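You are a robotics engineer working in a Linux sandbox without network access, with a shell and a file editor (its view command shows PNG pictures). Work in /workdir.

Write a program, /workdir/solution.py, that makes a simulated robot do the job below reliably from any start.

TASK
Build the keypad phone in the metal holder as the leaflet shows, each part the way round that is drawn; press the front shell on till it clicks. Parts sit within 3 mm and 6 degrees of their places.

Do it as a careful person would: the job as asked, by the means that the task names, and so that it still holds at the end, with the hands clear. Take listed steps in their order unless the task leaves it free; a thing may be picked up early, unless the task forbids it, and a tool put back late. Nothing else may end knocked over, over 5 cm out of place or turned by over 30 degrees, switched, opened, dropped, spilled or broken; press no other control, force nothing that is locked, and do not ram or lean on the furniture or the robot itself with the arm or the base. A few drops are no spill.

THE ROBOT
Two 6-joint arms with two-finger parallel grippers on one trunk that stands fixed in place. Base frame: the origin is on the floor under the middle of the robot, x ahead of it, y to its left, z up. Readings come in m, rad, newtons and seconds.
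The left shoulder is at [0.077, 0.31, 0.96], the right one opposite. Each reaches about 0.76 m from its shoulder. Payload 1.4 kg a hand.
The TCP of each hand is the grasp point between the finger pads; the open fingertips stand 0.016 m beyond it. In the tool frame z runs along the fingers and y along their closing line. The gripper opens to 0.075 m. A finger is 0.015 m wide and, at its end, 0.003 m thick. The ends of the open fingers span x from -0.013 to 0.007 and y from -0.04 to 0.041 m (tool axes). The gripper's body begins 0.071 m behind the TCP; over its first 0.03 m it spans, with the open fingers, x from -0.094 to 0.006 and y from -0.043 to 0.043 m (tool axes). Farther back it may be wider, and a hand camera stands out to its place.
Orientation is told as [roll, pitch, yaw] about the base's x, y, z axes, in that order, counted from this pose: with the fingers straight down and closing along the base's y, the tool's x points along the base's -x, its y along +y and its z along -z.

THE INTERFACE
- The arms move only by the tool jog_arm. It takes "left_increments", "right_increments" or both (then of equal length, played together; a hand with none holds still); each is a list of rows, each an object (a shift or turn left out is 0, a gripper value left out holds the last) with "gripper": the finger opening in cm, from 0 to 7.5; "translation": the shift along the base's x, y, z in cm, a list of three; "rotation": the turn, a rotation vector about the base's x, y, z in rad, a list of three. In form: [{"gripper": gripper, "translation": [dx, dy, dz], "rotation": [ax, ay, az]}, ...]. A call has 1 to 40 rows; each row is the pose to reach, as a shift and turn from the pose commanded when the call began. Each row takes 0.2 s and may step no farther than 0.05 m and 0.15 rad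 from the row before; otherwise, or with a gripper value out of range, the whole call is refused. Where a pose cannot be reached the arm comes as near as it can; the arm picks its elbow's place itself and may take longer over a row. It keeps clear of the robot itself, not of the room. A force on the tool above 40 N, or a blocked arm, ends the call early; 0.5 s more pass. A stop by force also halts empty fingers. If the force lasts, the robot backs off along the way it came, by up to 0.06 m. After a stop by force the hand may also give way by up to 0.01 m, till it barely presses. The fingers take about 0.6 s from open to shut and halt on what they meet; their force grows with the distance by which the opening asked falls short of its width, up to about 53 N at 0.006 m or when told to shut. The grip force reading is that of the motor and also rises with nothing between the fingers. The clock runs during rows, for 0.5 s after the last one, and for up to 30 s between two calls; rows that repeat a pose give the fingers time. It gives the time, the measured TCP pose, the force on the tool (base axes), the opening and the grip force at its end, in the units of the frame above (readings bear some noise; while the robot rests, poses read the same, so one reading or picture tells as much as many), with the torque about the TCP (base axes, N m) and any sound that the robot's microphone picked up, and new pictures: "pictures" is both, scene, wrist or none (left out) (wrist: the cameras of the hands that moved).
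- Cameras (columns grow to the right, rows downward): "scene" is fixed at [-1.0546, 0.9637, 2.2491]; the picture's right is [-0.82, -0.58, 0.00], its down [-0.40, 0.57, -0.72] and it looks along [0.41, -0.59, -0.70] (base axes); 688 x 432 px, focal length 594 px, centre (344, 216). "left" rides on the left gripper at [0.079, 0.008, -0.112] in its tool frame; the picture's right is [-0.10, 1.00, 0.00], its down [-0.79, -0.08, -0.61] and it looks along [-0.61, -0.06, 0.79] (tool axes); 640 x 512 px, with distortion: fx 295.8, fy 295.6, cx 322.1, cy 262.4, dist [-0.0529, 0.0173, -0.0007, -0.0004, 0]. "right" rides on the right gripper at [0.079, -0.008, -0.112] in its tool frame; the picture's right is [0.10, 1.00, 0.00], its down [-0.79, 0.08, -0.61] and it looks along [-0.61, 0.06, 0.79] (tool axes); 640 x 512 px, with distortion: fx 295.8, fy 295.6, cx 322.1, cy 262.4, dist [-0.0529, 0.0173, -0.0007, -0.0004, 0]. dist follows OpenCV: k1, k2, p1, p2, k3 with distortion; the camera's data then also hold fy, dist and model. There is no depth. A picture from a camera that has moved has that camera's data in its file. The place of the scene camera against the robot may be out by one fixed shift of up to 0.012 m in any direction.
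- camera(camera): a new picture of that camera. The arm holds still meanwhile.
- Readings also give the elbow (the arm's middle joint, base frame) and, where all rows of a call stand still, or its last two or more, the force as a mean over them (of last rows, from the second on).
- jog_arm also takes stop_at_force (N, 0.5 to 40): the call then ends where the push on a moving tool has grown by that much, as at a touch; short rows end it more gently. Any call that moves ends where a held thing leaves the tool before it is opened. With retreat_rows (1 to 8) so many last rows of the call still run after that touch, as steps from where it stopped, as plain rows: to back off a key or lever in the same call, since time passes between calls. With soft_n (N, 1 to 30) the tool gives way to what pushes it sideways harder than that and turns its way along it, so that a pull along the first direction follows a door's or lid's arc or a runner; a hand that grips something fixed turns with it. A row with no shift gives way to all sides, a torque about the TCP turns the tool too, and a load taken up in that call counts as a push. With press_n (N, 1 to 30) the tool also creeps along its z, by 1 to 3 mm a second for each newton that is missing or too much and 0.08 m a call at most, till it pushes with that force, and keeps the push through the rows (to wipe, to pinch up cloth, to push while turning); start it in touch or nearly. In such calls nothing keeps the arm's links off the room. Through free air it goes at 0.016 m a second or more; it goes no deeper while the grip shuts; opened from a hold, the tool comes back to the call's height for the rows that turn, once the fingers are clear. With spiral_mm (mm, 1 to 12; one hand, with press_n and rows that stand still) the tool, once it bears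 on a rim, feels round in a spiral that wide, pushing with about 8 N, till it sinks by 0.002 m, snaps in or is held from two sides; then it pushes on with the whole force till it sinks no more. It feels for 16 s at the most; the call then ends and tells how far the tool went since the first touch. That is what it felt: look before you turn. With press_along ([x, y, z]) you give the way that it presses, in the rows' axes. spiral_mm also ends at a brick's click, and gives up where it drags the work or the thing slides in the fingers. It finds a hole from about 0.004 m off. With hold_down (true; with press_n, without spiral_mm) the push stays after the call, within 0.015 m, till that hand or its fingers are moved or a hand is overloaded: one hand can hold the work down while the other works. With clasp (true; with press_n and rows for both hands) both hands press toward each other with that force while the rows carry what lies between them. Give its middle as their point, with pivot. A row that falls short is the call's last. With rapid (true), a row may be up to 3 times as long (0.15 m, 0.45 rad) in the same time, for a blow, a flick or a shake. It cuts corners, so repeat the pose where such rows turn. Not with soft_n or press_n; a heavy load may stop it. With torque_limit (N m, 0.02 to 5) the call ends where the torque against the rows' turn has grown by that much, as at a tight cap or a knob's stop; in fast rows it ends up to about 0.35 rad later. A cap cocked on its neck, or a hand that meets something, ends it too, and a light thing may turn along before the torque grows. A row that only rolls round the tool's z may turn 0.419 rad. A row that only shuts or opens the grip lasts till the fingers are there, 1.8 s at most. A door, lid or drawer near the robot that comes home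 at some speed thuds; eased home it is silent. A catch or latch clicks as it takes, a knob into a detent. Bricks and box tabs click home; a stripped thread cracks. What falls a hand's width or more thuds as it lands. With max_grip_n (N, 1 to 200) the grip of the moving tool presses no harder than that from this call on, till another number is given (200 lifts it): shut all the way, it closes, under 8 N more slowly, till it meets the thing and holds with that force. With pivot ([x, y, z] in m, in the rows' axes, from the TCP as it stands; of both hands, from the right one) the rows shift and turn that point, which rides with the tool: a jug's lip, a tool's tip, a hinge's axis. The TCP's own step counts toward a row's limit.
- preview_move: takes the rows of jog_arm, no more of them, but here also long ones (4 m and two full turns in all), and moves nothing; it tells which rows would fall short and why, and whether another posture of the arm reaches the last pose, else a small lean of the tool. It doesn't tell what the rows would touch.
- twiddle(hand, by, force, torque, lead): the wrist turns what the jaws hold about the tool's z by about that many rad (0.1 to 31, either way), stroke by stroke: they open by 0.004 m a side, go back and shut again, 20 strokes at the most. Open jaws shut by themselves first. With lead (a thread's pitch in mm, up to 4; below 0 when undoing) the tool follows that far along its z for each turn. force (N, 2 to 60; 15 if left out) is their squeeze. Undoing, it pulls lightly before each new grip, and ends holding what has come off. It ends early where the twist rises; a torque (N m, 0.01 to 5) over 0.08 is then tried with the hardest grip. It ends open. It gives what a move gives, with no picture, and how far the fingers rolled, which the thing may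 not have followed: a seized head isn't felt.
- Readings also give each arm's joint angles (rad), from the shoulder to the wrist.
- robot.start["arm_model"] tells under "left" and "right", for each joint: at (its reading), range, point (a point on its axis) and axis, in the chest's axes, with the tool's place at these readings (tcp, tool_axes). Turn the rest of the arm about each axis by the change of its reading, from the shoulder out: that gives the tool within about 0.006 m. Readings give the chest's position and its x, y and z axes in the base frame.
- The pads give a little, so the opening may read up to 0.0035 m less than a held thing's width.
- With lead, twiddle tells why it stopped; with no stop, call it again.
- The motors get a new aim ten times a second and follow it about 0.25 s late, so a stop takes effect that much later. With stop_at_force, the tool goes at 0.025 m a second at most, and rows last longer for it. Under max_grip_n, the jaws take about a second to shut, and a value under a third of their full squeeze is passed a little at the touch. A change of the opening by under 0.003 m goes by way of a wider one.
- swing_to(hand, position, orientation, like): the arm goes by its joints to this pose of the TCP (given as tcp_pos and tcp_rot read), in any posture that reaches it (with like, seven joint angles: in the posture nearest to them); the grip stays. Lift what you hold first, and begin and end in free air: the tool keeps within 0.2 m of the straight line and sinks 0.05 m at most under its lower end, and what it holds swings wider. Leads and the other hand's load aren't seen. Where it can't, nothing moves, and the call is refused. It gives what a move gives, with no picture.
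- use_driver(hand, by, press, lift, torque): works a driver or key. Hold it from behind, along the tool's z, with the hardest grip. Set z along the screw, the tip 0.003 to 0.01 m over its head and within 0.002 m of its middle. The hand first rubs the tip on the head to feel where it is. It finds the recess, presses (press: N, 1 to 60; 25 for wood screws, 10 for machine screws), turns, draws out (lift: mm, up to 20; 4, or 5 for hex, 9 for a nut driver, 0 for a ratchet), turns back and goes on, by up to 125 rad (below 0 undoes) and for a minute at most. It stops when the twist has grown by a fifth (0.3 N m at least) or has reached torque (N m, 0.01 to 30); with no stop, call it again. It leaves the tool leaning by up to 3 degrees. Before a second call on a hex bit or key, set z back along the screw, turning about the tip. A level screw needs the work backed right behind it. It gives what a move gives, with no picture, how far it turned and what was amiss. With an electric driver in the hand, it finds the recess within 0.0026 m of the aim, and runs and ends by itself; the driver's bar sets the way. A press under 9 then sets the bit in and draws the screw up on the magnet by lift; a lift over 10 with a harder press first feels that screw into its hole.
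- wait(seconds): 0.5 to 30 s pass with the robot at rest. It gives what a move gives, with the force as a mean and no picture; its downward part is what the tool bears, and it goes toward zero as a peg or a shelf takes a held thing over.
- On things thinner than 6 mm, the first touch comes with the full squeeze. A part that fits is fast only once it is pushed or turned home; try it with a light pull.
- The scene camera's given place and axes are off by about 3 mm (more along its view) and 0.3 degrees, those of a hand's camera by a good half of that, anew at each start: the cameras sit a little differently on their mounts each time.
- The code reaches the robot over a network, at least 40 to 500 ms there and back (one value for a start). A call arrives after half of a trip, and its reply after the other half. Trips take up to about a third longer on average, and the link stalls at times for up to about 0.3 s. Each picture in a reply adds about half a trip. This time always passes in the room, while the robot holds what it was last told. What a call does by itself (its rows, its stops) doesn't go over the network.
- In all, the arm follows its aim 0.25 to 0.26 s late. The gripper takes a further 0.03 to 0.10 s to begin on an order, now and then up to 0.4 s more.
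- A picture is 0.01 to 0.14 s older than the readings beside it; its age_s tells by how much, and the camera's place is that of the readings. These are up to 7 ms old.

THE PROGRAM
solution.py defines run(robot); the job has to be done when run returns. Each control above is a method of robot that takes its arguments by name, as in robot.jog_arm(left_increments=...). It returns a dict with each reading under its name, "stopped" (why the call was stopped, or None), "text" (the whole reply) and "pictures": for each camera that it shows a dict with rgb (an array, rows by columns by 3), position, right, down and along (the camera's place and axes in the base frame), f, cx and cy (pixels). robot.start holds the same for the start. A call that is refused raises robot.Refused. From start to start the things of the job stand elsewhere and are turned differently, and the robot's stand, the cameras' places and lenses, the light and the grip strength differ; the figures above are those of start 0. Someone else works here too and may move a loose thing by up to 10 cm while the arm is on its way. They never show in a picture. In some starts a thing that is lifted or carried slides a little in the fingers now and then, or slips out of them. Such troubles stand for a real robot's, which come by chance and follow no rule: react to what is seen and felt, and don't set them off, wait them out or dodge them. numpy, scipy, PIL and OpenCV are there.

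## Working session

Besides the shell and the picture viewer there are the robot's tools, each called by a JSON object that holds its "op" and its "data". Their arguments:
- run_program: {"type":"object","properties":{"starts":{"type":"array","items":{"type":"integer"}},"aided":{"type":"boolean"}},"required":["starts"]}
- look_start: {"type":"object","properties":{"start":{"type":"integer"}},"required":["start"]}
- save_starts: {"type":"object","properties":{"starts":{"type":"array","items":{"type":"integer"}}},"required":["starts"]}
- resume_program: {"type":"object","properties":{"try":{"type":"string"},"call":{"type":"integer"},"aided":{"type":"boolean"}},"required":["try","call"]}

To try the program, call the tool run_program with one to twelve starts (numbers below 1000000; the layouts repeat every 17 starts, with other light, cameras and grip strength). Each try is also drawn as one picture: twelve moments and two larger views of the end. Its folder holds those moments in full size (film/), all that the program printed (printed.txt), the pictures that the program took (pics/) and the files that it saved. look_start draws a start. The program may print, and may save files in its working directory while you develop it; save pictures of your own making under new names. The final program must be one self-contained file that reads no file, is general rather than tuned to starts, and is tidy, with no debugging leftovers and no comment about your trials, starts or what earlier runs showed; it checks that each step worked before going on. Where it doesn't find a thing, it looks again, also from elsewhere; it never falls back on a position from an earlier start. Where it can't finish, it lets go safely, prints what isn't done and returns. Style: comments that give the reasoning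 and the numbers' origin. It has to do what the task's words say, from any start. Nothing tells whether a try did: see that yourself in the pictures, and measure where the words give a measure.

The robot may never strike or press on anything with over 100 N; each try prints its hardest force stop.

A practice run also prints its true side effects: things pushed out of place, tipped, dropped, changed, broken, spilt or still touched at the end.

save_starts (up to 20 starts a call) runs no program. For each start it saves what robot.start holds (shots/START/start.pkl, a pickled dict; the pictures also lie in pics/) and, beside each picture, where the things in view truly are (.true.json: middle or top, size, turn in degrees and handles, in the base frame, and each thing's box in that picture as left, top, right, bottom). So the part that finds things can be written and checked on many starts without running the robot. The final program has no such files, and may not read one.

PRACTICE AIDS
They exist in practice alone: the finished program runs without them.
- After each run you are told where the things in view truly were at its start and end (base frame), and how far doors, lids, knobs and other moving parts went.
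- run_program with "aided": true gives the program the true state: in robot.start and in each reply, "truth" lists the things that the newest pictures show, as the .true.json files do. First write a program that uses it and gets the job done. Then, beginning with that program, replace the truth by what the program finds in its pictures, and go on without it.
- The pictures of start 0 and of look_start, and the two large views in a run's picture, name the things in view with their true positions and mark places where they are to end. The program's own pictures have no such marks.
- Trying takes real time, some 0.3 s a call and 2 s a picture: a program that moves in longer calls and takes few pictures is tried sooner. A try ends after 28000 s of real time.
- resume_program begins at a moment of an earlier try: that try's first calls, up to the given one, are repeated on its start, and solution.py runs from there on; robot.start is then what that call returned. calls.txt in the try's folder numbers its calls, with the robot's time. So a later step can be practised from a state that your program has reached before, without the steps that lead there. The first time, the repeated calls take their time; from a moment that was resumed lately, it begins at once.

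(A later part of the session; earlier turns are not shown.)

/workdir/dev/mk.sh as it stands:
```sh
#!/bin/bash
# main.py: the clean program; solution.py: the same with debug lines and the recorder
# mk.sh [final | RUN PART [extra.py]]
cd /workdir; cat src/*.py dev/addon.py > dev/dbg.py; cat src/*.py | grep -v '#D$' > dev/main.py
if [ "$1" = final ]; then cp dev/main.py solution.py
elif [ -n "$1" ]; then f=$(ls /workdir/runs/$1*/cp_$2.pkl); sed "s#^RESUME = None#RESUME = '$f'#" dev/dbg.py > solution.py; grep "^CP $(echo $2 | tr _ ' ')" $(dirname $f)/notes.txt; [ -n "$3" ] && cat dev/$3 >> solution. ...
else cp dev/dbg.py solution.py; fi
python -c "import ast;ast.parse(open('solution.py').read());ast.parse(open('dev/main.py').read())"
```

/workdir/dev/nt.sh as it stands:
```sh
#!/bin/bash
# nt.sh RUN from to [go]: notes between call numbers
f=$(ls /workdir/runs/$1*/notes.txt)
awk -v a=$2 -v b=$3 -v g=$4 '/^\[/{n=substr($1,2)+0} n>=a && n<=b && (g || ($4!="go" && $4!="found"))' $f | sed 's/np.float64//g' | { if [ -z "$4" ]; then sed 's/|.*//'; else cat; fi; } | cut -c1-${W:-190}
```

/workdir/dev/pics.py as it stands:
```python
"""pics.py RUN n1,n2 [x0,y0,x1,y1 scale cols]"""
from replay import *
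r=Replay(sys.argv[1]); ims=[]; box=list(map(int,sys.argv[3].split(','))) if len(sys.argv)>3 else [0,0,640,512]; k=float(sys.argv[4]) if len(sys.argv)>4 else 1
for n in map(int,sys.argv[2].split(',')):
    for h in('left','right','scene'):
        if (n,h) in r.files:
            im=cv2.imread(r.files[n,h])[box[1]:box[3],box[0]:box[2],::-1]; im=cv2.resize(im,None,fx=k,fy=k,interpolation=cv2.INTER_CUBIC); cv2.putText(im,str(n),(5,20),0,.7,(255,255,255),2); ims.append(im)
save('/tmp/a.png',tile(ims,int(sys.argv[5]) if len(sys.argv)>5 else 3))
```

{"op": "run_program", "data": {"starts": [98]}}

```text
start 98: the program ran to its end; ended at 297 s after 386 calls; force stops 0; side effects: none; picture: runs/028_start98/film.png
truly, at the start (base frame, m): rear shell middle [0.271, 0.03, 0.757], turned -108.0 degrees; small battery middle [0.265, 0.24, 0.755], turned 90.0 degrees; loudspeaker middle [0.345, 0.24, 0.755], turned 0.0 degrees; rear camera middle [0.4, 0.24, 0.755], turned -90.0 degrees; vibration motor middle [0.455, 0.24, 0.755], turned -90.0 degrees; torch module middle [0.415, 0.155, 0.755], turned 0.0 degrees; main board middle [0.25, -0.12, 0.754], turned -92.0 degrees; display module middle [0.227, -0.215, 0.754], turned 88.0 degrees; earpiece middle [0.302, -0.217, 0.754], turned -92.0 degrees; keypad middle [0.382, -0.22, 0.756], turned -92.0 degrees; front shell middle [0.399, -0.102, 0.75], turned -98.0 degrees; parts rest middle [0.355, 0.195, 0.746], turned -90.0 degrees; parts rest middle [0.329, -0.173, 0.746], turned -92.0 degrees; mended phone middle [0.305, -0.31, 0.748], turned -86.0 degrees; boxed charger middle [0.445, -0.31, 0.749], turned -95.0 degrees; leaflet middle [0.664, -0.068, 0.873], turned -88.0 degrees
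truly, at the end (base frame, m): rear shell middle [0.271, 0.03, 0.757], turned -108.0 degrees; small battery middle [0.265, 0.24, 0.755], turned 90.0 degrees; loudspeaker middle [0.345, 0.24, 0.755], turned 0.0 degrees; rear camera middle [0.4, 0.24, 0.755], turned -90.0 degrees; vibration motor middle [0.455, 0.24, 0.755], turned -90.0 degrees; torch module middle [0.415, 0.155, 0.755], turned 0.0 degrees; main board middle [0.25, -0.12, 0.754], turned -92.0 degrees; display module middle [0.227, -0.215, 0.754], turned 88.0 degrees; earpiece middle [0.302, -0.217, 0.754], turned -92.0 degrees; keypad middle [0.382, -0.22, 0.756], turned -92.0 degrees; front shell middle [0.399, -0.102, 0.75], turned -98.0 degrees; brown mailer left inner wall middle [0.305, -0.431, 0.741], turned to -0.0 degrees (shut 90.0, open 0.0); brown mailer left wall top middle [0.305, -0.463, 0.741], turned to -0.0 degrees (shut 90.0, open 0.0); brown mailer left outer wall middle [0.305, -0.495, 0.741], turned to -0.0 degrees (shut 90.0, open 0.0); brown mailer left front ear middle [0.226, -0.505, 0.741], turned to -0.0 degrees (shut 90.0, open 0.0); mended phone middle [0.305, -0.31, 0.748], turned -86.0 degrees
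truly, parts that move: brown mailer left inner wall turns from 90 (shut) to 0 (open) degrees: -0 at the start, -0 to -0 on the way, -0 at the end; brown mailer left wall top turns from 90 (shut) to 0 (open) degrees: -0 at the start, -0 to -0 on the way, -0 at the end; brown mailer left outer wall turns from 90 (shut) to 0 (open) degrees: -0 at the start, -0 to -0 on the way, -0 at the end; brown mailer left front ear turns from 90 (shut) to 0 (open) degrees: -0 at the start, -0 to -0 on the way, -0 at the end
13 rea l5|bat l10|tor l20|lou l10|mot l10|rea l10|mai r5|ear r10|dis r5 l10|key r10|fro r10 80 59
14 rea r10|bat l0|tor l20|lou l10|mot l10|rea l10|mai r10|ear r10|dis r10 r10|key r10|fro r10 r10 35 44
2 rea r15|bat r0|tor r20|lou l15|mot l20|rea l20|mai r10|ear r10|dis r10 r10|key r10|fro r10 31 39
11 rea l20|bat l0|tor l20|lou l10|mot l10|rea l10|mai r10|ear r10|dis r10 r10|key r10|fro r10 31 39
4 rea r10 l10|bat l10|tor l20|lou l10|mot l10|rea l10|mai r10|ear r15|dis r10 r10|key r10|fro r10 35 47
6 rea l10|bat l10|tor l20|lou l10|mot l10|rea l10|mai l10|ear l25|dis r10 l10|key r10|fro r10 l10 35 43
12 rea l10|bat l10|tor l20|lou l10|mot l10|rea l10|mai l10|ear l25|dis r10 l10|key r10|fro l25 r15 35 42
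15 rea l10 r10|bat l10|tor l20|lou l10|mot l10|rea l10|mai r10|ear r15|dis r10 r10|key r10|fro r10 l10 40 53
3 rea r10|bat l10|tor l20|lou l10|mot l10|rea l10|mai r10|ear r15|dis r10 r10|key r10|fro r10 31 38
10 rea l10|bat l10|tor l20|lou l10|mot l10|rea l10|mai l10|ear l25|dis r10 l10|key r20|fro l25 31 39
```

```bash
cd /workdir; bash dev/mk.sh
```

```text
(no output)
```

{"op": "run_program", "data": {"starts": [115,87,89,91]}}

```text
start 115: the program ran to its end; ended at 842 s after 378 calls; force stops 0; side effects: none; picture: runs/029_start115/film.png
truly, at the start (base frame, m): rear shell middle [0.271, 0.03, 0.757], turned -108.0 degrees; small battery middle [0.265, 0.24, 0.755], turned 90.0 degrees; loudspeaker middle [0.345, 0.24, 0.755], turned 0.0 degrees; rear camera middle [0.4, 0.24, 0.755], turned -90.0 degrees; vibration motor middle [0.455, 0.24, 0.755], turned -90.0 degrees; torch module middle [0.415, 0.155, 0.755], turned 0.0 degrees; main board middle [0.25, -0.12, 0.754], turned -92.0 degrees; display module middle [0.227, -0.215, 0.754], turned 88.0 degrees; earpiece middle [0.302, -0.217, 0.754], turned -92.0 degrees; keypad middle [0.382, -0.22, 0.756], turned -92.0 degrees; front shell middle [0.399, -0.102, 0.75], turned -98.0 degrees; parts rest middle [0.355, 0.195, 0.746], turned -90.0 degrees; parts rest middle [0.329, -0.173, 0.746], turned -92.0 degrees; mended phone middle [0.305, -0.31, 0.748], turned -86.0 degrees; boxed charger middle [0.445, -0.31, 0.749], turned -95.0 degrees; leaflet middle [0.664, -0.068, 0.873], turned -88.0 degrees
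truly, at the end (base frame, m): rear shell middle [0.355, 0.03, 0.756], turned -90.0 degrees; main board middle [0.355, 0.03, 0.761], turned -90.0 degrees; display module middle [0.376, 0.03, 0.762], turned -90.0 degrees; earpiece middle [0.405, 0.03, 0.762], turned -90.0 degrees; keypad middle [0.326, 0.03, 0.764], turned -90.0 degrees; front shell middle [0.355, 0.03, 0.761], turned -90.0 degrees; brown mailer left inner wall middle [0.305, -0.431, 0.741], turned to -0.0 degrees (shut 90.0, open 0.0); brown mailer left wall top middle [0.305, -0.463, 0.741], turned to -0.0 degrees (shut 90.0, open 0.0); brown mailer left outer wall middle [0.305, -0.495, 0.741], turned to -0.0 degrees (shut 90.0, open 0.0); brown mailer left front ear middle [0.226, -0.505, 0.741], turned to -0.0 degrees (shut 90.0, open 0.0); mended phone middle [0.305, -0.31, 0.748], turned -86.0 degrees; brown mailer left back ear middle [0.384, -0.505, 0.741], turned to 0.0 degrees (shut 90.0, open 0.0); brown mailer middle [0.305, -0.615, 0.741], turned -90.0 degrees; boxed charger middle [0.445, -0.31, 0.749], turned -95.0 degrees; brown mailer front wall middle [0.225, -0.615, 0.741], turned to 0.0 degrees (shut 90.0, open 0.0); brown mailer left lid wing middle [0.465, -0.514, 0.741], turned to 0.0 degrees (shut 90.0, open 0.0)
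truly, parts that move: brown mailer left inner wall turns from 90 (shut) to 0 (open) degrees: -0 at the start, -0 to -0 on the way, -0 at the end; brown mailer left wall top turns from 90 (shut) to 0 (open) degrees: -0 at the start, -0 to -0 on the way, -0 at the end; brown mailer left outer wall turns from 90 (shut) to 0 (open) degrees: -0 at the start, -0 to -0 on the way, -0 at the end; brown mailer left back ear turns from 90 (shut) to 0 (open) degrees: 0 at the start, 0 to 0 on the way, 0 at the end; brown mailer left lid wing turns from 90 (shut) to 0 (open) degrees: 0 at the start, 0 to 0 on the way, 0 at the end; brown mailer front wall turns from 90 (shut) to 0 (open) degrees: 0 at the start, 0 to 0 on the way, 0 at the end; brown mailer back wall turns from 90 (shut) to 0 (open) degrees: -0 at the start, -0 to -0 on the way, -0 at the end; brown mailer left front ear turns from 90 (shut) to 0 (open) degrees: -0 at the start, -0 to -0 on the way, -0 at the end
Trying again: the display is not where it was.
The phone is built, and its front shell has clicked on.
real seconds 1159

start 87: the program ran to its end; ended at 834 s after 285 calls; force stops 0; side effects: none; picture: runs/029_start87/film.png
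truly, at the start (base frame, m): rear shell middle [0.445, -0.077, 0.759], turned -68.0 degrees; small battery middle [0.322, 0.137, 0.755], turned 85.0 degrees; loudspeaker middle [0.401, 0.131, 0.755], turned -5.0 degrees; rear camera middle [0.456, 0.126, 0.755], turned -95.0 degrees; vibration motor middle [0.511, 0.122, 0.755], turned -95.0 degrees; torch module middle [0.464, 0.04, 0.755], turned -5.0 degrees; main board middle [0.335, -0.215, 0.754], turned -88.0 degrees; display module middle [0.319, -0.31, 0.754], turned 92.0 degrees; earpiece middle [0.394, -0.307, 0.754], turned -88.0 degrees; keypad middle [0.474, -0.304, 0.756], turned -88.0 degrees; front shell middle [0.49, -0.211, 0.75], turned -88.0 degrees; parts rest middle [0.417, -0.261, 0.746], turned -88.0 degrees; mended phone middle [0.355, -0.41, 0.748], turned -86.0 degrees; parts rest middle [0.408, 0.085, 0.746], turned -95.0 degrees; boxed charger middle [0.495, -0.41, 0.749], turned -95.0 degrees
truly, at the end (base frame, m): rear shell middle [0.405, -0.07, 0.756], turned -90.0 degrees; small battery middle [0.382, -0.071, 0.755], turned -90.0 degrees; loudspeaker middle [0.42, -0.07, 0.755], turned 90.0 degrees; rear camera middle [0.438, -0.061, 0.755], turned -90.0 degrees; vibration motor middle [0.438, -0.08, 0.755], turned -91.0 degrees; torch module middle [0.454, -0.07, 0.755], turned -90.0 degrees; main board middle [0.405, -0.071, 0.761], turned -90.0 degrees; display module middle [0.425, -0.071, 0.762], turned -90.0 degrees; earpiece middle [0.455, -0.071, 0.762], turned -90.0 degrees; keypad middle [0.376, -0.07, 0.764], turned -90.0 degrees; front shell middle [0.405, -0.07, 0.761], turned -90.0 degrees; mended phone middle [0.355, -0.41, 0.748], turned -86.0 degrees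; brown mailer left inner wall middle [0.355, -0.531, 0.741], turned to -0.0 degrees (shut 90.0, open 0.0); brown mailer left wall top middle [0.355, -0.563, 0.741], turned to -0.0 degrees (shut 90.0, open 0.0); brown mailer left front ear middle [0.276, -0.605, 0.741], turned to -0.0 degrees (shut 90.0, open 0.0); brown mailer left outer wall middle [0.355, -0.595, 0.741], turned to -0.0 degrees (shut 90.0, open 0.0)
truly, parts that move: brown mailer left inner wall turns from 90 (shut) to 0 (open) degrees: -0 at the start, -0 to -0 on the way, -0 at the end; brown mailer left wall top turns from 90 (shut) to 0 (open) degrees: -0 at the start, -0 to -0 on the way, -0 at the end; brown mailer left front ear turns from 90 (shut) to 0 (open) degrees: -0 at the start, -0 to -0 on the way, -0 at the end; brown mailer left outer wall turns from 90 (shut) to 0 (open) degrees: -0 at the start, -0 to -0 on the way, -0 at the end
The phone is built, and its front shell has clicked on.
real seconds 1147

start 89: the program ran to its end; ended at 1018 s after 331 calls; force stops 0; side effects: none; picture: runs/029_start89/film.png
truly, at the start (base frame, m): rear shell middle [0.429, -0.018, 0.755], turned 91.0 degrees; small battery middle [0.282, 0.238, 0.755], turned 87.0 degrees; loudspeaker middle [0.361, 0.234, 0.755], turned -3.0 degrees; rear camera middle [0.416, 0.232, 0.755], turned -93.0 degrees; vibration motor middle [0.471, 0.23, 0.755], turned -93.0 degrees; torch module middle [0.428, 0.146, 0.755], turned -3.0 degrees; main board middle [0.354, -0.104, 0.754], turned -97.0 degrees; display module middle [0.322, -0.195, 0.754], turned 83.0 degrees; earpiece middle [0.396, -0.205, 0.754], turned -97.0 degrees; keypad middle [0.476, -0.215, 0.756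], turned -97.0 degrees; front shell middle [0.507, -0.126, 0.75], turned -97.0 degrees; parts rest middle [0.427, -0.163, 0.746], turned -97.0 degrees; mended phone middle [0.355, -0.31, 0.748], turned -86.0 degrees; boxed charger middle [0.495, -0.31, 0.749], turned -95.0 degrees; parts rest middle [0.369, 0.189, 0.746], turned -93.0 degrees; brown mailer left inner wall middle [0.355, -0.431, 0.741], turned to -0.0 degrees (shut 90.0, open 0.0)
truly, at the end (base frame, m): rear shell middle [0.405, 0.03, 0.756], turned -90.0 degrees; small battery middle [0.382, 0.029, 0.755], turned -90.0 degrees; loudspeaker middle [0.42, 0.03, 0.755], turned 90.0 degrees; rear camera middle [0.437, 0.039, 0.755], turned -90.0 degrees; vibration motor middle [0.438, 0.02, 0.755], turned -90.0 degrees; torch module middle [0.454, 0.03, 0.755], turned 90.0 degrees; main board middle [0.405, 0.03, 0.761], turned -90.0 degrees; display module middle [0.426, 0.03, 0.762], turned -90.0 degrees; keypad middle [0.376, 0.03, 0.764], turned -90.0 degrees; front shell middle [0.405, 0.03, 0.761], turned -90.0 degrees; brown mailer left front ear middle [0.276, -0.505, 0.741], turned to -0.0 degrees (shut 90.0, open 0.0); brown mailer left inner wall middle [0.355, -0.431, 0.741], turned to -0.0 degrees (shut 90.0, open 0.0); brown mailer left wall top middle [0.355, -0.463, 0.741], turned to -0.0 degrees (shut 90.0, open 0.0); brown mailer left outer wall middle [0.355, -0.495, 0.741], turned to -0.0 degrees (shut 90.0, open 0.0); mended phone middle [0.355, -0.31, 0.748], turned -86.0 degrees; brown mailer left back ear middle [0.434, -0.505, 0.741], turned to 0.0 degrees (shut 90.0, open 0.0)
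truly, parts that move: brown mailer left inner wall turns from 90 (shut) to 0 (open) degrees: -0 at the start, -0 to -0 on the way, -0 at the end; brown mailer left wall top turns from 90 (shut) to 0 (open) degrees: -0 at the start, -0 to -0 on the way, -0 at the end; brown mailer left outer wall turns from 90 (shut) to 0 (open) degrees: -0 at the start, -0 to -0 on the way, -0 at the end; brown mailer left back ear turns from 90 (shut) to 0 (open) degrees: 0 at the start, 0 to 0 on the way, 0 at the end; brown mailer front wall turns from 90 (shut) to 0 (open) degrees: 0 at the start, 0 to 0 on the way, 0 at the end; brown mailer left front ear turns from 90 (shut) to 0 (open) degrees: -0 at the start, -0 to -0 on the way, -0 at the end; brown mailer left lid wing turns from 90 (shut) to 0 (open) degrees: 0 at the start, 0 to 0 on the way, 0 at the end
The phone is built, and its front shell has clicked on.
real seconds 1395

start 91: the program ran to its end; ended at 1016 s after 381 calls; force stops 0; side effects: none; picture: runs/029_start91/film.png
truly, at the start (base frame, m): rear shell middle [0.33, 0.092, 0.758], turned -75.0 degrees; small battery middle [0.315, 0.29, 0.755], turned 90.0 degrees; loudspeaker middle [0.395, 0.29, 0.755], turned 0.0 degrees; rear camera middle [0.45, 0.29, 0.755], turned -90.0 degrees; vibration motor middle [0.505, 0.29, 0.755], turned -90.0 degrees; torch module middle [0.465, 0.205, 0.755], turned 0.0 degrees; main board middle [0.326, -0.044, 0.754], turned -97.0 degrees; display module middle [0.295, -0.136, 0.754], turned 83.0 degrees; earpiece middle [0.369, -0.145, 0.754], turned -97.0 degrees; keypad middle [0.449, -0.155, 0.756], turned -97.0 degrees; front shell middle [0.484, -0.043, 0.75], turned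 62.0 degrees; brown mailer left front ear middle [0.276, -0.455, 0.741], turned to -0.0 degrees (shut 90.0, open 0.0); parts rest middle [0.405, 0.245, 0.746], turned -90.0 degrees; brown mailer left wall top middle [0.355, -0.412, 0.741], turned to -0.0 degrees (shut 90.0, open 0.0); brown mailer left outer wall middle [0.355, -0.445, 0.741], turned to -0.0 degrees (shut 90.0, open 0.0); brown mailer left inner wall middle [0.355, -0.381, 0.741], turned to -0.0 degrees (shut 90.0, open 0.0)
truly, at the end (base frame, m): rear shell middle [0.405, 0.08, 0.756], turned -90.0 degrees; main board middle [0.405, 0.08, 0.761], turned -90.0 degrees; display module middle [0.425, 0.08, 0.762], turned -90.0 degrees; keypad middle [0.376, 0.08, 0.764], turned -90.0 degrees; front shell middle [0.405, 0.08, 0.761], turned -90.0 degrees; brown mailer left front ear middle [0.276, -0.455, 0.741], turned to -0.0 degrees (shut 90.0, open 0.0); brown mailer left wall top middle [0.355, -0.412, 0.741], turned to -0.0 degrees (shut 90.0, open 0.0); brown mailer left outer wall middle [0.355, -0.445, 0.741], turned to -0.0 degrees (shut 90.0, open 0.0); brown mailer left inner wall middle [0.355, -0.381, 0.741], turned to -0.0 degrees (shut 90.0, open 0.0); brown mailer front wall middle [0.275, -0.565, 0.741], turned to 0.0 degrees (shut 90.0, open 0.0); brown mailer left back ear middle [0.434, -0.455, 0.741], turned to 0.0 degrees (shut 90.0, open 0.0); brown mailer middle [0.355, -0.565, 0.741], turned -90.0 degrees; mended phone middle [0.355, -0.26, 0.748], turned -86.0 degrees; brown mailer back wall middle [0.436, -0.565, 0.741], turned to -0.0 degrees (shut 90.0, open 0.0); parts rest middle [0.405, 0.245, 0.746], turned -90.0 degrees; brown mailer left lid wing middle [0.515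, -0.464, 0.741], turned to 0.0 degrees (shut 90.0, open 0.0)
truly, parts that move: brown mailer left front ear turns from 90 (shut) to 0 (open) degrees: -0 at the start, -0 to -0 on the way, -0 at the end; brown mailer left wall top turns from 90 (shut) to 0 (open) degrees: -0 at the start, -0 to -0 on the way, -0 at the end; brown mailer left outer wall turns from 90 (shut) to 0 (open) degrees: -0 at the start, -0 to -0 on the way, -0 at the end; brown mailer left inner wall turns from 90 (shut) to 0 (open) degrees: -0 at the start, -0 to -0 on the way, -0 at the end; brown mailer front wall turns from 90 (shut) to 0 (open) degrees: 0 at the start, 0 to 0 on the way, 0 at the end; brown mailer left back ear turns from 90 (shut) to 0 (open) degrees: 0 at the start, 0 to 0 on the way, 0 at the end; brown mailer back wall turns from 90 (shut) to 0 (open) degrees: -0 at the start, -0 to -0 on the way, -0 at the end; brown mailer left lid wing turns from 90 (shut) to 0 (open) degrees: 0 at the start, 0 to 0 on the way, 0 at the end
Trying again: stopped in row 23 (left hand): the held thing left the tool; the commanded pose is now the measured one.
Trying again: the battery is not where it was.
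Trying again: the motor sits too deep in the fingers.
Trying again: the earpiece sits too deep in the fingers.
The phone is built, and its front shell has clicked on.
real seconds 1389
```

```bash
cd /workdir/dev; for r in 115 87 89 91; do echo == $r; grep "SEAT\|Trying\|RECAL" ../runs/029_start$r/notes.txt | cut -d'|' -f1 | cut -c1-130; done; grep -n -B4 -A8 "held thing left" ../runs/029_start91/notes.txt | cut -c1-220
```

```text
== 115
[41 120s l] SEAT rear shell [0.18 0.2  0.65] 0.54 [0.67 0.22 0.64 1.09] 
[62 182s l] SEAT battery [ 0.24 -0.08  0.68] 0.4 [1.14 0.65 0.22 0.71] 
[86 249s l] SEAT torch [ 0.22 -0.1   0.4 ] 0.25 [0.52 0.48 0.28 0.33] 
[109 311s l] SEAT loudspeaker [0.19 0.41 0.29] 0.46 [ 0.09  0.66  0.48 -0.09] 
[130 364s l] SEAT motor [ 0.28  0.27 -0.26] 0.41 [-0.21 -0.24 -0.31 -0.28] 
[154 429s l] SEAT rear camera [ 0.03 -0.16  0.1 ] 0.19 [0.19 0.16 0.   0.04] 
[176 484s l] SEAT main board [ 0.21  0.08 -0.07] 0.25 [ 0.18 -0.08 -0.32 -0.06] 
[203 555s r] SEAT earpiece [-0.1   0.26  0.03] 0.38 [-0.14 -0.28  0.2   0.33] 
Trying again: the display is not where it was.
[337 730s l] SEAT display [-0.13 -0.01  0.03] 0.19 [-0.05  0.16  0.12 -0.09] 
[356 781s r] SEAT keypad [-0.37  0.15 -0.58] 0.59 [-0.7  -0.29 -0.46 -0.88] 
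[377 834s r] SEAT front shell [-0.02 -0.64  0.51] 0.64 [0.4  0.89 0.62 0.13] 
== 87
[37 124s r] SEAT rear shell [ 0.11 -0.13  0.15] 0.3 [0.27 0.06 0.02 0.23] 
[59 193s r] SEAT battery [0.38 0.49 0.4 ] 0.67 [0.39 0.21 0.41 0.59] 
[81 255s r] SEAT torch [0.08 0.37 0.16] 0.39 [0.14 0.17 0.18 0.14] 
[106 332s l] SEAT loudspeaker [-0.32  0.07 -0.11] 0.39 [-0.28 -0.2   0.06 -0.02] 
[134 414s l] SEAT motor [ 0.24  0.07 -0.31] 0.26 [-0.33 -0.21 -0.28 -0.41] 
[158 482s l] SEAT rear camera [ 0.12 -0.2   0.27] 0.24 [0.41 0.34 0.13 0.21] 
[181 551s r] SEAT main board [0.29 0.06 0.06] 0.31 [ 0.24 -0.11 -0.12  0.23] 
[207 621s r] SEAT earpiece [-0.05  0.12  0.12] 0.14 [ 0.03  0.36  0.2  -0.12] 
[244 722s r] SEAT display [ 0.2  -0.63  0.28] 0.7 [ 0.21  0.59  0.35 -0.03] 
[265 778s r] SEAT keypad [-0.2   0.28 -0.65] 0.43 [-0.89 -0.34 -0.42 -0.96] 
[284 826s r] SEAT front shell [ 0.15 -0.53  0.73] 0.59 [0.73 0.76 0.73 0.69] 
== 89
[68 249s l] SEAT rear shell [0.46 0.46 0.11] 0.68 [ 0.16 -0.48  0.06  0.7 ] 
[99 342s l] SEAT battery [0.15 0.02 0.61] 0.19 [ 0.84  1.24  0.37 -0.02] 
[121 406s l] SEAT torch [-0.1  -0.21  0.62] 0.26 [0.84 0.41 0.41 0.84] 
[150 495s l] SEAT loudspeaker [0.14 0.46 0.2 ] 0.6 [-0.15  0.87  0.56 -0.47] 
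[173 559s l] SEAT motor [-0.06 -0.32  0.23] 0.33 [0.25 0.32 0.22 0.15] 
[197 629s l] SEAT rear camera [-0.54 -0.02  0.43] 0.57 [0.41 0.34 0.45 0.52] 
[222 705s r] SEAT main board [ 0.01 -0.45  0.43] 0.49 [ 0.91  0.17 -0.05  0.69] 
[246 768s r] SEAT earpiece [ 0.15 -0.19  0.04] 0.25 [ 0.09  0.03 -0.01  0.05] 
[283 874s r] SEAT display [-0.4  -0.17  0.04] 0.44 [-0.08  0.22  0.16 -0.14] 
[303 931s r] SEAT keypad [-0.26  0.15 -0.62] 0.31 [-0.87 -0.32 -0.37 -0.91] 
[330 1010s r] SEAT front shell [-0.03  0.27 -0.23] 0.41 [ 0.28 -0.35 -0.73 -0.1 ] 
== 91
[38 123s l] SEAT rear shell [ 0.12 -0.28  0.38] 0.33 [ 0.55 -0.04  0.21  0.8 ] 
Trying again: stopped in row 23 (left hand): the held thing left the tool; the commanded pose is now the measured one.
Trying again: the battery is not where it was.
[88 231s l] SEAT battery [0.25 0.13 0.59] 0.32 [0.64 1.   0.54 0.18] 
[110 291s l] SEAT torch [0.08 0.11 0.39] 0.19 [0.55 0.15 0.24 0.63] 
[133 354s l] SEAT loudspeaker [ 0.32 -0.24  0.14] 0.55 [ 0.53  0.32 -0.25 -0.05] 
Trying again: the motor sits too deep in the fingers.
[174 454s l] SEAT motor [ 0.11 -0.53 -0.22] 0.55 [-0.18 -0.21 -0.25 -0.22] 
[199 522s l] SEAT rear camera [0.24 0.03 0.59] 0.26 [0.7  0.86 0.47 0.32] 
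[224 592s l] SEAT main board [ 0.21 -0.28  0.32] 0.36 [0.51 0.15 0.13 0.49] 
Trying again: the earpiece sits too deep in the fingers.
[278 716s l] SEAT earpiece [-0.05 -0.07  0.33] 0.11 [0.51 0.32 0.15 0.34] 
[317 829s l] SEAT display [ 0.28  0.08 -0.19] 0.3 [-0.59 -0.01  0.21 -0.37] 
[340 894s r] SEAT keypad [-0.54  0.02 -0.73] 0.55 [-1.06 -0.56 -0.4  -0.9 ] 
[380 1009s l] SEAT front shell [-0.11 -0.02  0.23] 0.19 [ 0.34 -0.04  0.13  0.51] 
54-[44 141s l] down [0.59 0.1  0.25] | left m:1.00/0 batter:0.92/0 loudsp:0.95/0 rear c:1.00/0
55-[46 144s l] crept [0.75 0.09 0.06] | left m:1.00/0 batter:0.92/0 loudsp:0.95/0 rear c:1.00/0
56-[46 144s l] shut 51.3 52.0 11.7 | left m:1.00/0 batter:0.92/0 loudsp:0.95/0 rear c:1.00/0
57-[47 145s l] lifted 51.3 [-0.45  0.04  0.52  0.01  0.01  0.  ] [ 0.4   0.08  0.38  0.01 -0.01  0.  ] | left m:1.00/0 batter:0.95/2 loudsp:0.94/0 motor:0.97/1 rear c:0.97/0
58:Trying again: stopped in row 23 (left hand): the held thing left the tool; the commanded pose is now the measured one.
59-[49 156s l] go [ 1.51 -0.3  -0.12] | left m:0.98/0 loudsp:0.94/0 motor:1.00/0 rear c:0.96/1
60-[66 160s l] PLAN battery left lean 10 tip 2.9 width 52.0 gaps (4.5, 4.5) to left mat -78 yaw -90 cost 0.9 | left m:1.00/0 loudsp:0.97/1 motor:0.98/0 rear c:0.99/0
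61-[68 175s l] go [ 0.98 -1.37 -0.75] | holder:0.93/2 rear s:0.79/0 left m:1.00/1 loudsp:0.93/4 torch:0.83/1 motor:0.89/1 rear c:0.99/3
62-[68 175s l] found battery [323.63 229.91 750.68] 55.2 8.6 {'outline': np.float64(0.7721518987341772), 'strip': np.float64(0.8269230769230769)} | holder:0.93/2 rear s:0.79/0 left m:1.00/1 batter:0.79/1 loudsp:0.93/4 to
63-Trying again: the battery is not where it was.
64-[70 175s l] PLAN battery left lean 15 tip 2.9 width 52.0 gaps (4.5, 4.5) to rear shell 0 yaw 56 cost 1.9 | holder:0.93/2 rear s:0.79/0 left m:1.00/1 batter:0.79/1 loudsp:0.93/4 torch:0.83/1 motor:0.89/1 rear c:0.99/3
65-[72 187s l] go [-1.68 -0.52 -1.52] | holder:0.72/0 rear s:0.91/3 left m:0.92/1 batter:0.92/1 loudsp:0.78/1 torch:0.82/1
66-[73 190s l] go [-0.44  0.96  0.7 ] | holder:0.74/0 rear s:0.96/0 left m:0.96/1 batter:0.97/2 loudsp:0.91/1 torch:0.83/0
```

```bash
cd /workdir/dev; W=200 bash nt.sh 029_start115 203 322 go
```

```text
[203 555s r] go [-1.02  0.22 -0.45] | holder:1.00/1 front :0.97/2 rear s:0.96/1 main b:0.98/2 left m:1.00/0 earpie:0.79/3
[203 555s r] SEAT earpiece [-0.1   0.26  0.03] 0.38 [-0.14 -0.28  0.2   0.33] | holder:1.00/1 front :0.97/2 rear s:0.96/1 main b:0.98/2 left m:1.00/0 earpie:0.79/3
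CP display call 203
[205 560s r] go [1.17 0.88 0.39] | holder:0.97/0 front :0.90/1 rear s:1.00/0 main b:0.97/1 left m:1.00/0 keypad:0.87/2
[205 560s r] found right mat [ 324.56 -177.28  740.01] 87.8 0.0 {'sides': (0.9838709677419355), 'ends': (0.8571428571428571)} | holder:0.97/0 front :0.90/1 rear s:1.00/0 main b:0.97/1 left m:1.00/0 ri
[208 574s l] go [0.73 0.96 1.02] | holder:0.97/1 front :0.87/0 rear s:1.00/0 main b:0.98/2 left m:1.00/0 right :0.96/0
[208 574s l] found display [ 223.4  -219.72  751.34] 87.7 0.3 {'outline': (0.6842105263157895), 'screen': (1.0), 'flex': (0.5769230769230769)} | holder:0.97/1 front :0.87/0 rear s:1.00/0 main b:0.98/2
[238 587s l] PLAN display right lean 5 tip 1.1 width 34.7 gaps (4.5, 4.5) to right mat -90 yaw -2 cost 1.1 | holder:0.97/1 front :0.87/0 rear s:1.00/0 main b:0.98/2 left m:1.00/0 right :0.96/0 displa:
[239 597s r] go [-0.73 -0.01 -0.89] | holder:0.90/1 front :1.00/0 rear s:0.86/1 main b:0.89/2 left m:1.00/0 right :0.86/1 keypad:0.82/0 displa:0.99/0
[240 600s r] go [0.25 1.21 0.02] | holder:0.91/0 rear s:0.91/1 main b:0.80/0 left m:1.00/0 keypad:0.83/1
Trying again: the display is not where it was.
[243 607s r] go [-0.1   0.08  0.35] | holder:0.94/0 front :0.90/1 rear s:0.61/0 main b:0.87/1 left m:1.00/0 right :0.98/0 keypad:0.79/1
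[243 607s r] found display [ 223.49 -218.65  752.33] 87.9 0.2 {'outline': (1.0), 'screen': (1.0), 'flex': (0.6923076923076923)} | holder:0.94/0 front :0.90/1 rear s:0.61/0 main b:0.87/1 left m:1.00/0 
[302 619s r] PLAN display right lean 0 tip 1.1 width 34.7 gaps (4.5, 4.5) to right mat -90 yaw -2 cost 1.4 | holder:0.94/0 front :0.90/1 rear s:0.61/0 main b:0.87/1 left m:1.00/0 right :0.98/0 keypad:
[303 631s r] go [ 0.37 -0.06  1.37] | holder:0.99/1 front :0.81/0 rear s:0.90/0 main b:0.91/1 left m:1.00/0 right :0.97/0 keypad:0.74/1 displa:0.97/0
[304 634s r] go [-1.21 -0.48 -1.28] | rear s:0.94/0 main b:0.80/1 right :0.77/0 displa:0.95/0
[305 638s r] go [ 0.55 -0.24 -0.  ] | holder:0.77/0 rear s:0.93/0 main b:0.78/1 right :0.77/0 displa:0.96/1
[305 638s r] hover [0.45 0.23 6.61] | holder:0.77/0 rear s:0.93/0 main b:0.78/1 right :0.77/0 displa:0.96/1
[306 641s r] go [-0.46 -0.63 -0.63] | rear s:0.94/1 main b:0.75/2 displa:0.60/0
[306 641s r] down [0.5  0.66 0.64] | rear s:0.94/1 main b:0.75/2 displa:0.60/0
[307 644s r] go [ 0.93  0.05 -0.18] | rear s:0.93/0 main b:0.73/1 right :0.61/0 displa:0.72/0
[307 644s r] down [0.86 0.05 0.13] | rear s:0.93/0 main b:0.73/1 right :0.61/0 displa:0.72/0
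[309 647s r] crept [0.76 0.03 0.13] | rear s:0.93/0 main b:0.73/1 right :0.61/0 displa:0.72/0
[309 647s r] shut 34.4 34.7 11.0 | rear s:0.93/0 main b:0.73/1 right :0.61/0 displa:0.72/0
[310 649s r] lifted 34.4 [-0.55  0.02  0.    0.01 -0.   -0.  ] [ 0.09 -0.18 -0.13 -0.01 -0.01 -0.  ] | holder:0.84/1 front :1.00/0 rear s:0.88/0 main b:0.81/1 left m:1.00/0 right :0.95/1 keypad:0.94/0
[311 656s r] go [-0.86 -1.45 -1.27] | holder:0.84/0 front :0.96/1 right :0.82/0 displa:0.96/1
[311 656s r] at [ 0.72  1.66 13.74] 1.85 [0.32 0.43 0.57] [-0.3, 0.4, 0.8] | holder:0.84/0 front :0.96/1 right :0.82/0 displa:0.96/1
[312 659s r] go [0.09 0.13 0.08] | holder:0.86/1 front :0.95/0 right :0.81/0 displa:0.96/0
[312 659s r] at [-0.24 -0.17  3.1 ] 0.35 [0.28 0.39 0.5 ] [0.0, -0.6, 0.9] | holder:0.86/1 front :0.95/0 right :0.81/0 displa:0.96/0
[313 662s r] TOUCH [0.11 0.02 0.12 0.2 ] [0.1, -0.8, 7.0] | holder:0.86/0 front :0.94/0 right :0.85/0 displa:0.95/1
[313 662s r] at [-0.31 -0.46  0.05] 0.6 [0.24 0.27 0.14] [0.1, -0.8, 7.0] | holder:0.86/0 front :0.94/0 right :0.85/0 displa:0.95/1
[319 675s r] PLAN display left lean 10 tip 1.1 width 34.7 gaps (4.5, 4.5) to main board 0 yaw -92 cost 0.7 | holder:0.95/1 front :0.97/2 rear s:1.00/0 right :0.83/0 displa:0.95/1
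[320 684s l] go [ 0.63 -0.32  1.86] | front :0.95/0 right :1.00/1 keypad:0.85/1 displa:0.99/0
[321 687s l] go [-0.47  1.95 -3.08] | front :0.94/0 right :1.00/1 keypad:0.77/1 displa:0.99/1
[322 690s l] go [0.68 0.18 1.28] | front :0.92/0 right :1.00/1 keypad:0.75/1 displa:0.97/0
[322 690s l] hover [0.12 0.65 7.68] | front :0.92/0 right :1.00/1 keypad:0.75/1 displa:0.97/0
```

```bash
cd /workdir/dev; rm -f /tmp/a.png; python pics.py 029_start115 239,240,304,306 120,120,520,440 1.5 2; ls -la /tmp/a.png
```

```text
-rw-r--r-- 1 agent agent 1180315 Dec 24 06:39 /tmp/a.png
```

View /tmp/a.png

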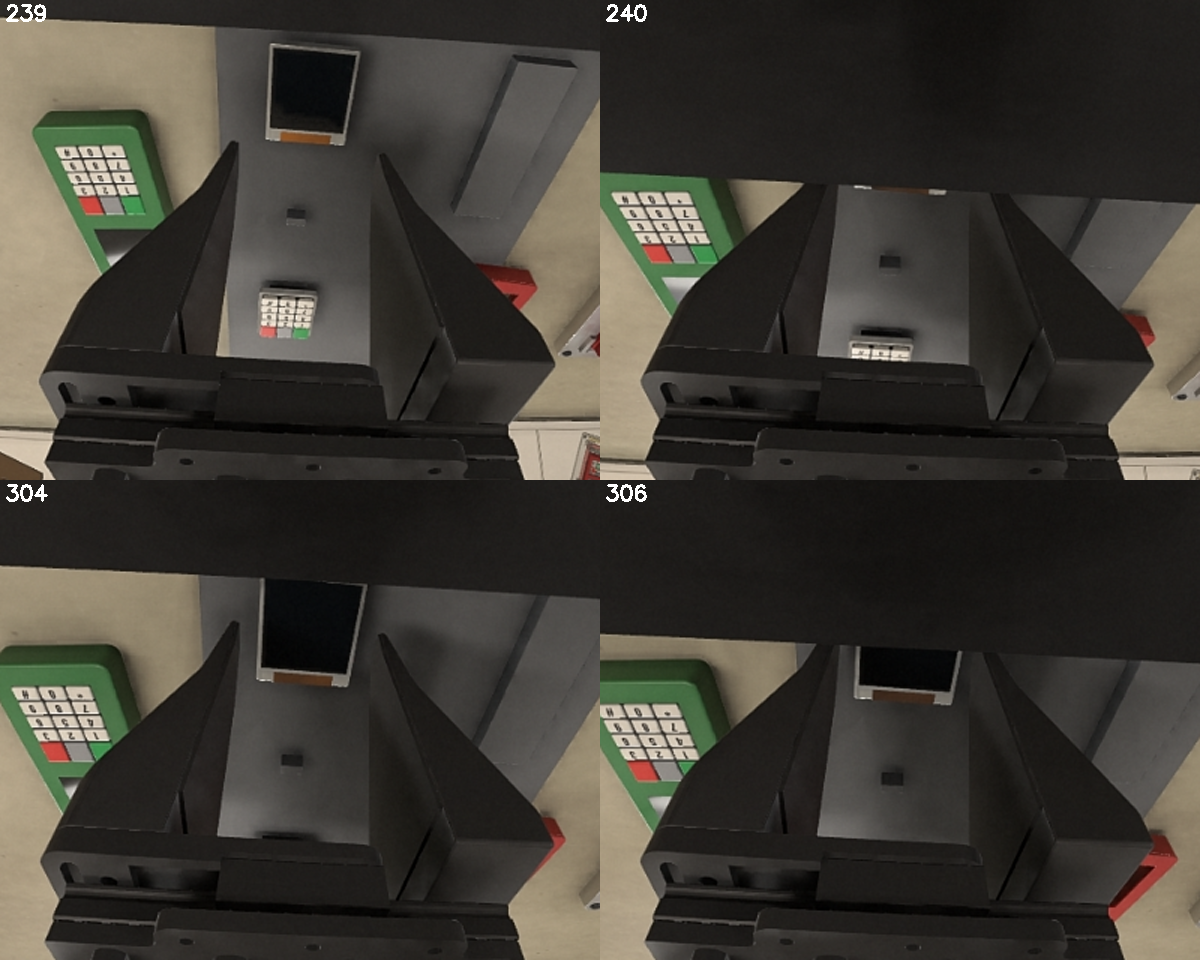

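```bash
cd /workdir; cat src/a_geometry.py | sed -n 1,60p; cat src/b_shapes.py
```

```text
"""Assemble the keypad phone in its holder.

The arms are read to a few millimetres and degrees, but the pockets leave 0.3 mm
of play and about 1 mm of chamfer. So every part is steered by sight: edge models
of all things are fitted to the hand cameras' pictures, one Kalman filter holds
the things' poses together with the arms' errors, and each approach is repeated
until the picture shows that it is right. Lengths are in mm, angles in rad.
"""
import contextlib
import functools
import itertools
import math

import cv2
import numpy as np
from scipy.spatial import ConvexHull
from scipy.spatial.transform import Rotation

inv = np.linalg.inv
norm = np.linalg.norm
DEGREE = math.pi / 180


class Failure(Exception):
    """A step could not be done."""


# --------------------------------------------------------------------------
# Poses are 4 x 4 matrices. A small change of one is a twist (shift, turn) in
# its own axes.
# --------------------------------------------------------------------------

def motion(change):
    pose = np.eye(4)
    pose[:3, :3] = cv2.Rodrigues(np.array(change[3:], float))[0]
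    pose[:3, 3] = change[:3]
    return pose


def twist(pose):
    return np.r_[pose[:3, 3], Rotation.from_matrix(pose[:3, :3]).as_rotvec()]


def flat(x=0.0, y=0.0, z=0.0, yaw=0.0):
    return motion([x, y, z, 0, 0, yaw])


def yaw_of(pose):
    return math.atan2(pose[1, 0], pose[0, 0])


def tilt_of(pose):
    return math.acos(min(1.0, pose[2, 2]))


def levelled(pose):
    return flat(*pose[:3, 3], yaw_of(pose))


def raised(pose, height):
# --------------------------------------------------------------------------
# The things. Sizes were measured in close pictures from many sides. Each has
# its origin in the middle of its underside, with y toward the phone's top.
# --------------------------------------------------------------------------

TABLE = 740.0            # heights in the base frame: the bench,
MAT = TABLE + 4          # the grey mats on it,
PLATE = TABLE + 10       # the holder's plate
STAND = MAT + 8          # and the narrow stands that the parts lie on

# An edge is known by the mix of log(R, G, B) that is greater on its inner side.
# Logarithms make this independent of brightness and colour cast.
CUES = {
    'red': (1, -1, 0), 'green': (-1, 1, 0), 'blue': (-1, 0, 1), 'yellow': (.5, .5, -1),
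    'light': (.33, .33, .33), 'dark': (-.33, -.33, -.33), 'metal': (-1, -.5, 1.5),
    'mat': (-1, -.6, .8), 'navy': (-1, -.4, .7), 'lit red': (2, 0, 0), 'shaded red': (-2, 0, 0),
}
# Where a side wall faces the camera its foot is the edge that shows; where it
# faces away, its top. Printed marks show from everywhere.
MARK, TOP, FOOT = range(3)


class Shape:
    """Points along a thing's edges, and the solids that it fills."""

    def __init__(self, width, length, height, turns=1, pitch=2.0, tint=None):
        self.size = np.array([width, length, height])
        self.is_small = tint is not None
        self.tint = tint         # of a small part's top around its mark: log(R / G) and log(G / B)
        self.turns = turns       # how many ways round it looks the same
        self.pitch = pitch
        self.rows, self.groups, self.solids, self.screens = [], [], [], []

    def line(self, start, end, outward, cue, kind, group):
        start, way = np.array(start, float), np.subtract(end, start)
        length = norm(way)
        if group not in self.groups:
            self.groups.append(group)
        count = max(1, round((length - 1) / self.pitch))
        inset = min(0.7, length / 2)         # corners are blurred
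        for along in inset + (length - 2 * inset) * (np.arange(count) + 0.5) / count:
            self.rows.append(np.r_[start + way * along / length, way / length, outward,
                                   CUES[cue], kind, self.groups.index(group)])

    def ring(self, outline, z, cue, kind, group, hole=False, skip=None):
        for k, (a, b) in enumerate(zip(outline, np.roll(outline, -1, 0))):
            if k != skip:
                outward = np.array([b[1] - a[1], a[0] - b[0], 0]) / norm(b - a)
                self.line((*a, z), (*b, z), -outward if hole else outward, cue, kind, group)

    def block(self, outline, bottom, top, cue, foot=True):
        self.ring(outline, top, cue, TOP, 'outline')
        if foot:
            self.ring(outline, bottom, cue, FOOT, 'outline')
        self.solids.append(prism(outline, bottom, top))

    def finish(self):
        rows = np.array(self.rows)
        self.points, self.tangents, self.outward, self.cues = np.split(rows[:, :12], 4, axis=1)
        self.kind, self.group = rows[:, 12:].T.astype(int)
        self.corners = np.c_[rectangle(0, 0, *self.size[:2]), np.zeros(4)]
        return self

    def facing(self, eye):
        """Which edge points the thing itself lets an eye see."""
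        rays = eye - self.points
        front = (rays * self.outward).sum(1) > 0
        shown = (self.kind == MARK) | (front == (self.kind == FOOT))
        steep = rays[:, 2] > 0.2 * norm(rays, axis=1)
        return shown & steep & ~hidden(self.screens, eye, self.points, -0.25)


QUADRANTS = list(itertools.product((-1, 1), repeat=2))


def holder_shape():
    shape = Shape(86, 158, 4)        # its origin lies in the top of the plate
    shape.block(rectangle(0, 0, 85.9, 158.1, 5), -10, 0, 'metal', foot=False)
    shape.ring(rectangle(0, -73.15, 52, 6), 0, 'yellow', MARK, 'strip')
    for sx, sy in QUADRANTS:
        shape.ring(circle(sx * 37.05, sy * 73.1, 3.5, 12), 0.3, 'dark', MARK, 'screws')
        shape.solids.append(prism(rectangle(sx * 28, sy * 56, 3, 14), 0, 4))
        shape.solids.append(prism(rectangle(sx * 18, sy * 63, 19, 3), 0, 4))
    return shape.finish()


def mat_shape(length, stands):
    """A mat with its stands (x, y, width, length); its y points away from the robot."""
    shape = Shape(170, length, 4, turns=2, pitch=6.0)
    for s in (-1, 1):
        x, y = s * 85, s * length / 2
        shape.line((x, 6 - length / 2, 3.75), (x, length / 2 - 6, 3.75), (s, 0, 0), 'mat', TOP, 'sides')
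        shape.line((-79, y, 3.75), (79, y, 3.75), (0, s, 0), 'mat', TOP, 'ends')
    shape.solids = [prism(rectangle(0, 0, 170, length), 0, 3.75)]
    shape.solids += [prism(rectangle(*stand), 3.75, STAND - TABLE) for stand in stands]
    return shape.finish()


def rear_shape():
    shape = Shape(52, 122, 3.5)      # height of the rim; the corner posts stand higher
    for s in (-1, 1):
        for z, kind, side, end in ((3.5, TOP, 46, 13), (0, FOOT, 56, 21)):
            shape.line((s * 26.15, -side, z), (s * 26.15, side, z), (s, 0, 0), 'red', kind, 'outline')
            shape.line((-end, s * 61.1, z), (end, s * 61.1, z), (0, s, 0), 'red', kind, 'outline')
        shape.line((s * 22.6, -46, 3.5), (s * 22.6, 46, 3.5), (-s, 0, 0), 'lit red', MARK, 'rim')
        shape.line((-13, s * 57.75, 3.5), (13, s * 57.75, 3.5), (0, -s, 0), 'lit red', MARK, 'rim')
    for pocket in ((0, 14.1, 24.6, 13.6), (-9.5, 32.1, 12.6, 12.6), (9.5, 32.1, 12.6, 12.6),
                   (0, 48.15, 16.6, 8.6)):
        shape.ring(rectangle(*pocket), 1.2, 'shaded red', FOOT, 'pockets', hole=True)
    shape.screens = [prism(rectangle(sx * 20, sy * 54, 10, 13), 3.5, 12) for sx, sy in QUADRANTS]
    shape.solids = shape.screens + [prism(rectangle(0, 0, 52, 122), 0, 3.7)]
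    return shape.finish()


def front_shape():
    shape = Shape(52, 122, 12.8)
    shape.block(rectangle(0, 0, 51.9, 121.9, 4), 0, 12.8, 'red')
    shape.ring(rectangle(0, 22.15, 31.9, 34.8), 12.8, 'red', TOP, 'screen window', hole=True)
    shape.ring(rectangle(0, -29.1, 34.3, 44.2), 12.8, 'red', TOP, 'key window', hole=True)
    shape.ring(rectangle(0, 49.45, 12.1, 1.9), 12.8, 'red', MARK, 'slot', hole=True)
    return shape.finish()


def board_shape():
    shape = Shape(40.7, 110.6, 1.25)
    for z, kind in ((1.25, TOP), (0, FOOT)):     # the stretches that are free of guides
        for s in (-1, 1):
            for a, b in ((-42, -17), (8, 31)):
                shape.line((s * 20.35, a, z), (s * 20.35, b, z), (s, 0, 0), 'green', kind, 'outline')
            shape.line((s * 11, 55.3, z), (s * 19, 55.3, z), (0, 1, 0), 'green', kind, 'outline')
        shape.line((-7, -55.3, z), (7, -55.3, z), (0, -1, 0), 'green', kind, 'outline')
    shape.ring(rectangle(0, 21.1, 26.2, 30.25), 1.25, 'green', MARK, 'outline', hole=True)     # the shield
    for column, row in itertools.product((-1, 0, 1), range(6)):
        shape.ring(circle(10.9 * column, -9.36 - 7.51 * row, 2.2, 6), 1.25, 'red', MARK, 'dots')
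    shape.solids = [prism(rectangle(0, 0, 40.7, 110.6), 0, 1.25),
                    prism(rectangle(0, 49.5, 16, 9), 1.25, 2.8)]
    return shape.finish()


def battery_shape():
    shape = Shape(36, 52, 6.7)
    shape.ring(rectangle(0, -2.7, 36.15, 47), 6.7, 'blue', TOP, 'outline', skip=1)
    shape.ring(rectangle(0, 0, 36.15, 52.4), 0, 'blue', FOOT, 'outline')
    shape.line((-18, 20.8, 6.7), (18, 20.8, 6.7), (0, 1, 0), 'blue', MARK, 'strip')
    shape.ring(rectangle(0, 23.5, 36.15, 5.4), 6.7, 'light', MARK, 'strip', skip=3)
    for x in (4.03, 9.06, 14.09):
        shape.ring(rectangle(x, 23.6, 3.2, 3.5), 6.7, 'yellow', MARK, 'strip')
    shape.solids = [prism(rectangle(0, 0, 36, 52), 0, 6.7)]
    return shape.finish()


def display_shape():
    shape = Shape(34.7, 43, 4.5)
    shape.block(rectangle(0, 0, 34.7, 43), 0, 4.5, 'light', foot=False)
    shape.ring(rectangle(0, 2.45, 32, 35.5), 4.5, 'dark', MARK, 'screen')
    shape.ring(rectangle(0, -19.13, 22.1, 4.75), 4.5, 'yellow', MARK, 'flex')
    return shape.finish()


def keypad_shape():
    shape = Shape(36, 46, 4.2)       # height of the base; the keys stand on it
    shape.block(rectangle(0, 0, 36.05, 46.15, 2), 0, 4.2, 'light')
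    for column, row in itertools.product((-1, 0, 1), range(4)):
        shape.ring(rectangle(10.93 * column, 7.52 * row - 18, 9.95, 6.4), 7.2, 'light', TOP, 'keys')
    shape.ring(rectangle(-10.55, 14.25, 10.85, 12.7), 7.2, 'green', MARK, 'green key')
    shape.ring(rectangle(10.55, 14.25, 10.85, 12.7), 7.2, 'red', MARK, 'red key')
    shape.screens = [prism(rectangle(0, -0.45, 31.8, 41.5), 4.2, 7.2)]
    shape.solids += shape.screens
    return shape.finish()


def small_shape(size, radius, turns, tint, cue, marks, mark_cue):
    """Its edges are rounded, so its outline lies 0.2 mm within its size."""
    shape = Shape(*size, turns=turns, pitch=1.2, tint=tint)
    outline = rectangle(0, 0, size[0] - 0.4, size[1] - 0.4, radius)
    shape.ring(outline, size[2] - 0.2, cue, MARK, 'outline')     # it shows against a wall too
    shape.ring(outline, 0.2, cue, FOOT, 'outline')
    shape.solids = [prism(outline, 0.2, size[2] - 0.2)]
    for outline in marks:
        shape.ring(outline, size[2] + 0.1, mark_cue, MARK, 'mark')
    return shape.finish()


def speaker_shape():
    return small_shape((24, 13, 6.8), 2.5, 2, (0.05, 0.05), 'dark', [rectangle(0, 0, 18.7, 8.3, 4)], 'light')


def torch_shape():
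    lamps = [rectangle(x, 0, 4.95, 4.95) for x in (-4, 4)]
    return small_shape((16.2, 8.3, 6.7), 0, 2, (0.1, 0.15), 'light', lamps, 'yellow')


def lens_shape():
    return small_shape((12, 12, 6.8), 0, 4, (0.4, 0.5), 'yellow', [rectangle(0, 0, 7.05, 7.05)], 'dark')


def motor_shape():
    shape = Shape(12, 12, 6.8, turns=4, tint=(0.05, 0.05))       # its side is a mirror and shows no edge
    shape.ring(circle(0, 0, 5.7, 24), 6.6, 'light', MARK, 'outline')
    shape.ring(circle(0, 0, 3.5, 20), 6.9, 'navy', MARK, 'mark')
    shape.solids = [prism(circle(0, 0, 6, 12), 0, 6.8)]
    return shape.finish()


def earpiece_shape():
    return small_shape((14, 7, 4.8), 0, 2, (0.2, 0.6), 'yellow', [rectangle(0, 0, 9, 3.05)], 'dark')


# A finger is a blade. Its edge on the camera's side runs along the tool's z to
# this corner; its flat end is 13 mm wide and 2.7 mm thick, and from there it
# widens by 0.7 and thickens by 0.16 mm for each mm (fitted to its silhouette).
# It touches a floor 1.3 mm sooner than the silhouette says.
FINGERTIP = np.array([7.0, 0.0, 17.3])
FINGER_POINTS = np.array([(x, y, FINGERTIP[2] - back) for back in (0, 2, 4, 7, 11, 16, 24, 34)
                          for x in np.linspace(7, -6 - 0.7 * back, 8)
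                          for y in (0, 2.7 + 0.16 * back)])


def fingers_shape(opening):
    shape = Shape(13, opening, 0, pitch=1.5)
    tip, back = (7, 0, 16), (7, 2.68, 16)
    bend, root, heel = (7.6, 7.12, -11.66), (8.13, 12.05, -25), (-6, 0, 16)
    for s in (-1, 1):
        for a, b, outward in ((tip, back, (0, 0, 1)), (back, bend, (0, s, 0)),
                              (bend, root, (0, s, 0)), (tip, heel, (0, -s, 0))):
            ends = [(x, s * (opening / 2 + y), z) for x, y, z in (a, b)]
            shape.line(*ends, outward, 'dark', MARK, 'outline')
    return shape.finish()


def gripper_solids(opening):
    """What the fingers and their body hide from the hand's camera."""
    blade = [(7, 0, 16), (-6, 0, 16), (7, 3, 16), (-6, 3, 16)]
    blade += [(x, y, -71) for x in (9, -72) for y in (0, 27)]
    solids = [convex([(x, s * (opening / 2 + y), z) for x, y, z in blade]) for s in (-1, 1)]
    return solids + [convex(list(itertools.product((8, -100), (-62, 62), (-62, -110))))]
```

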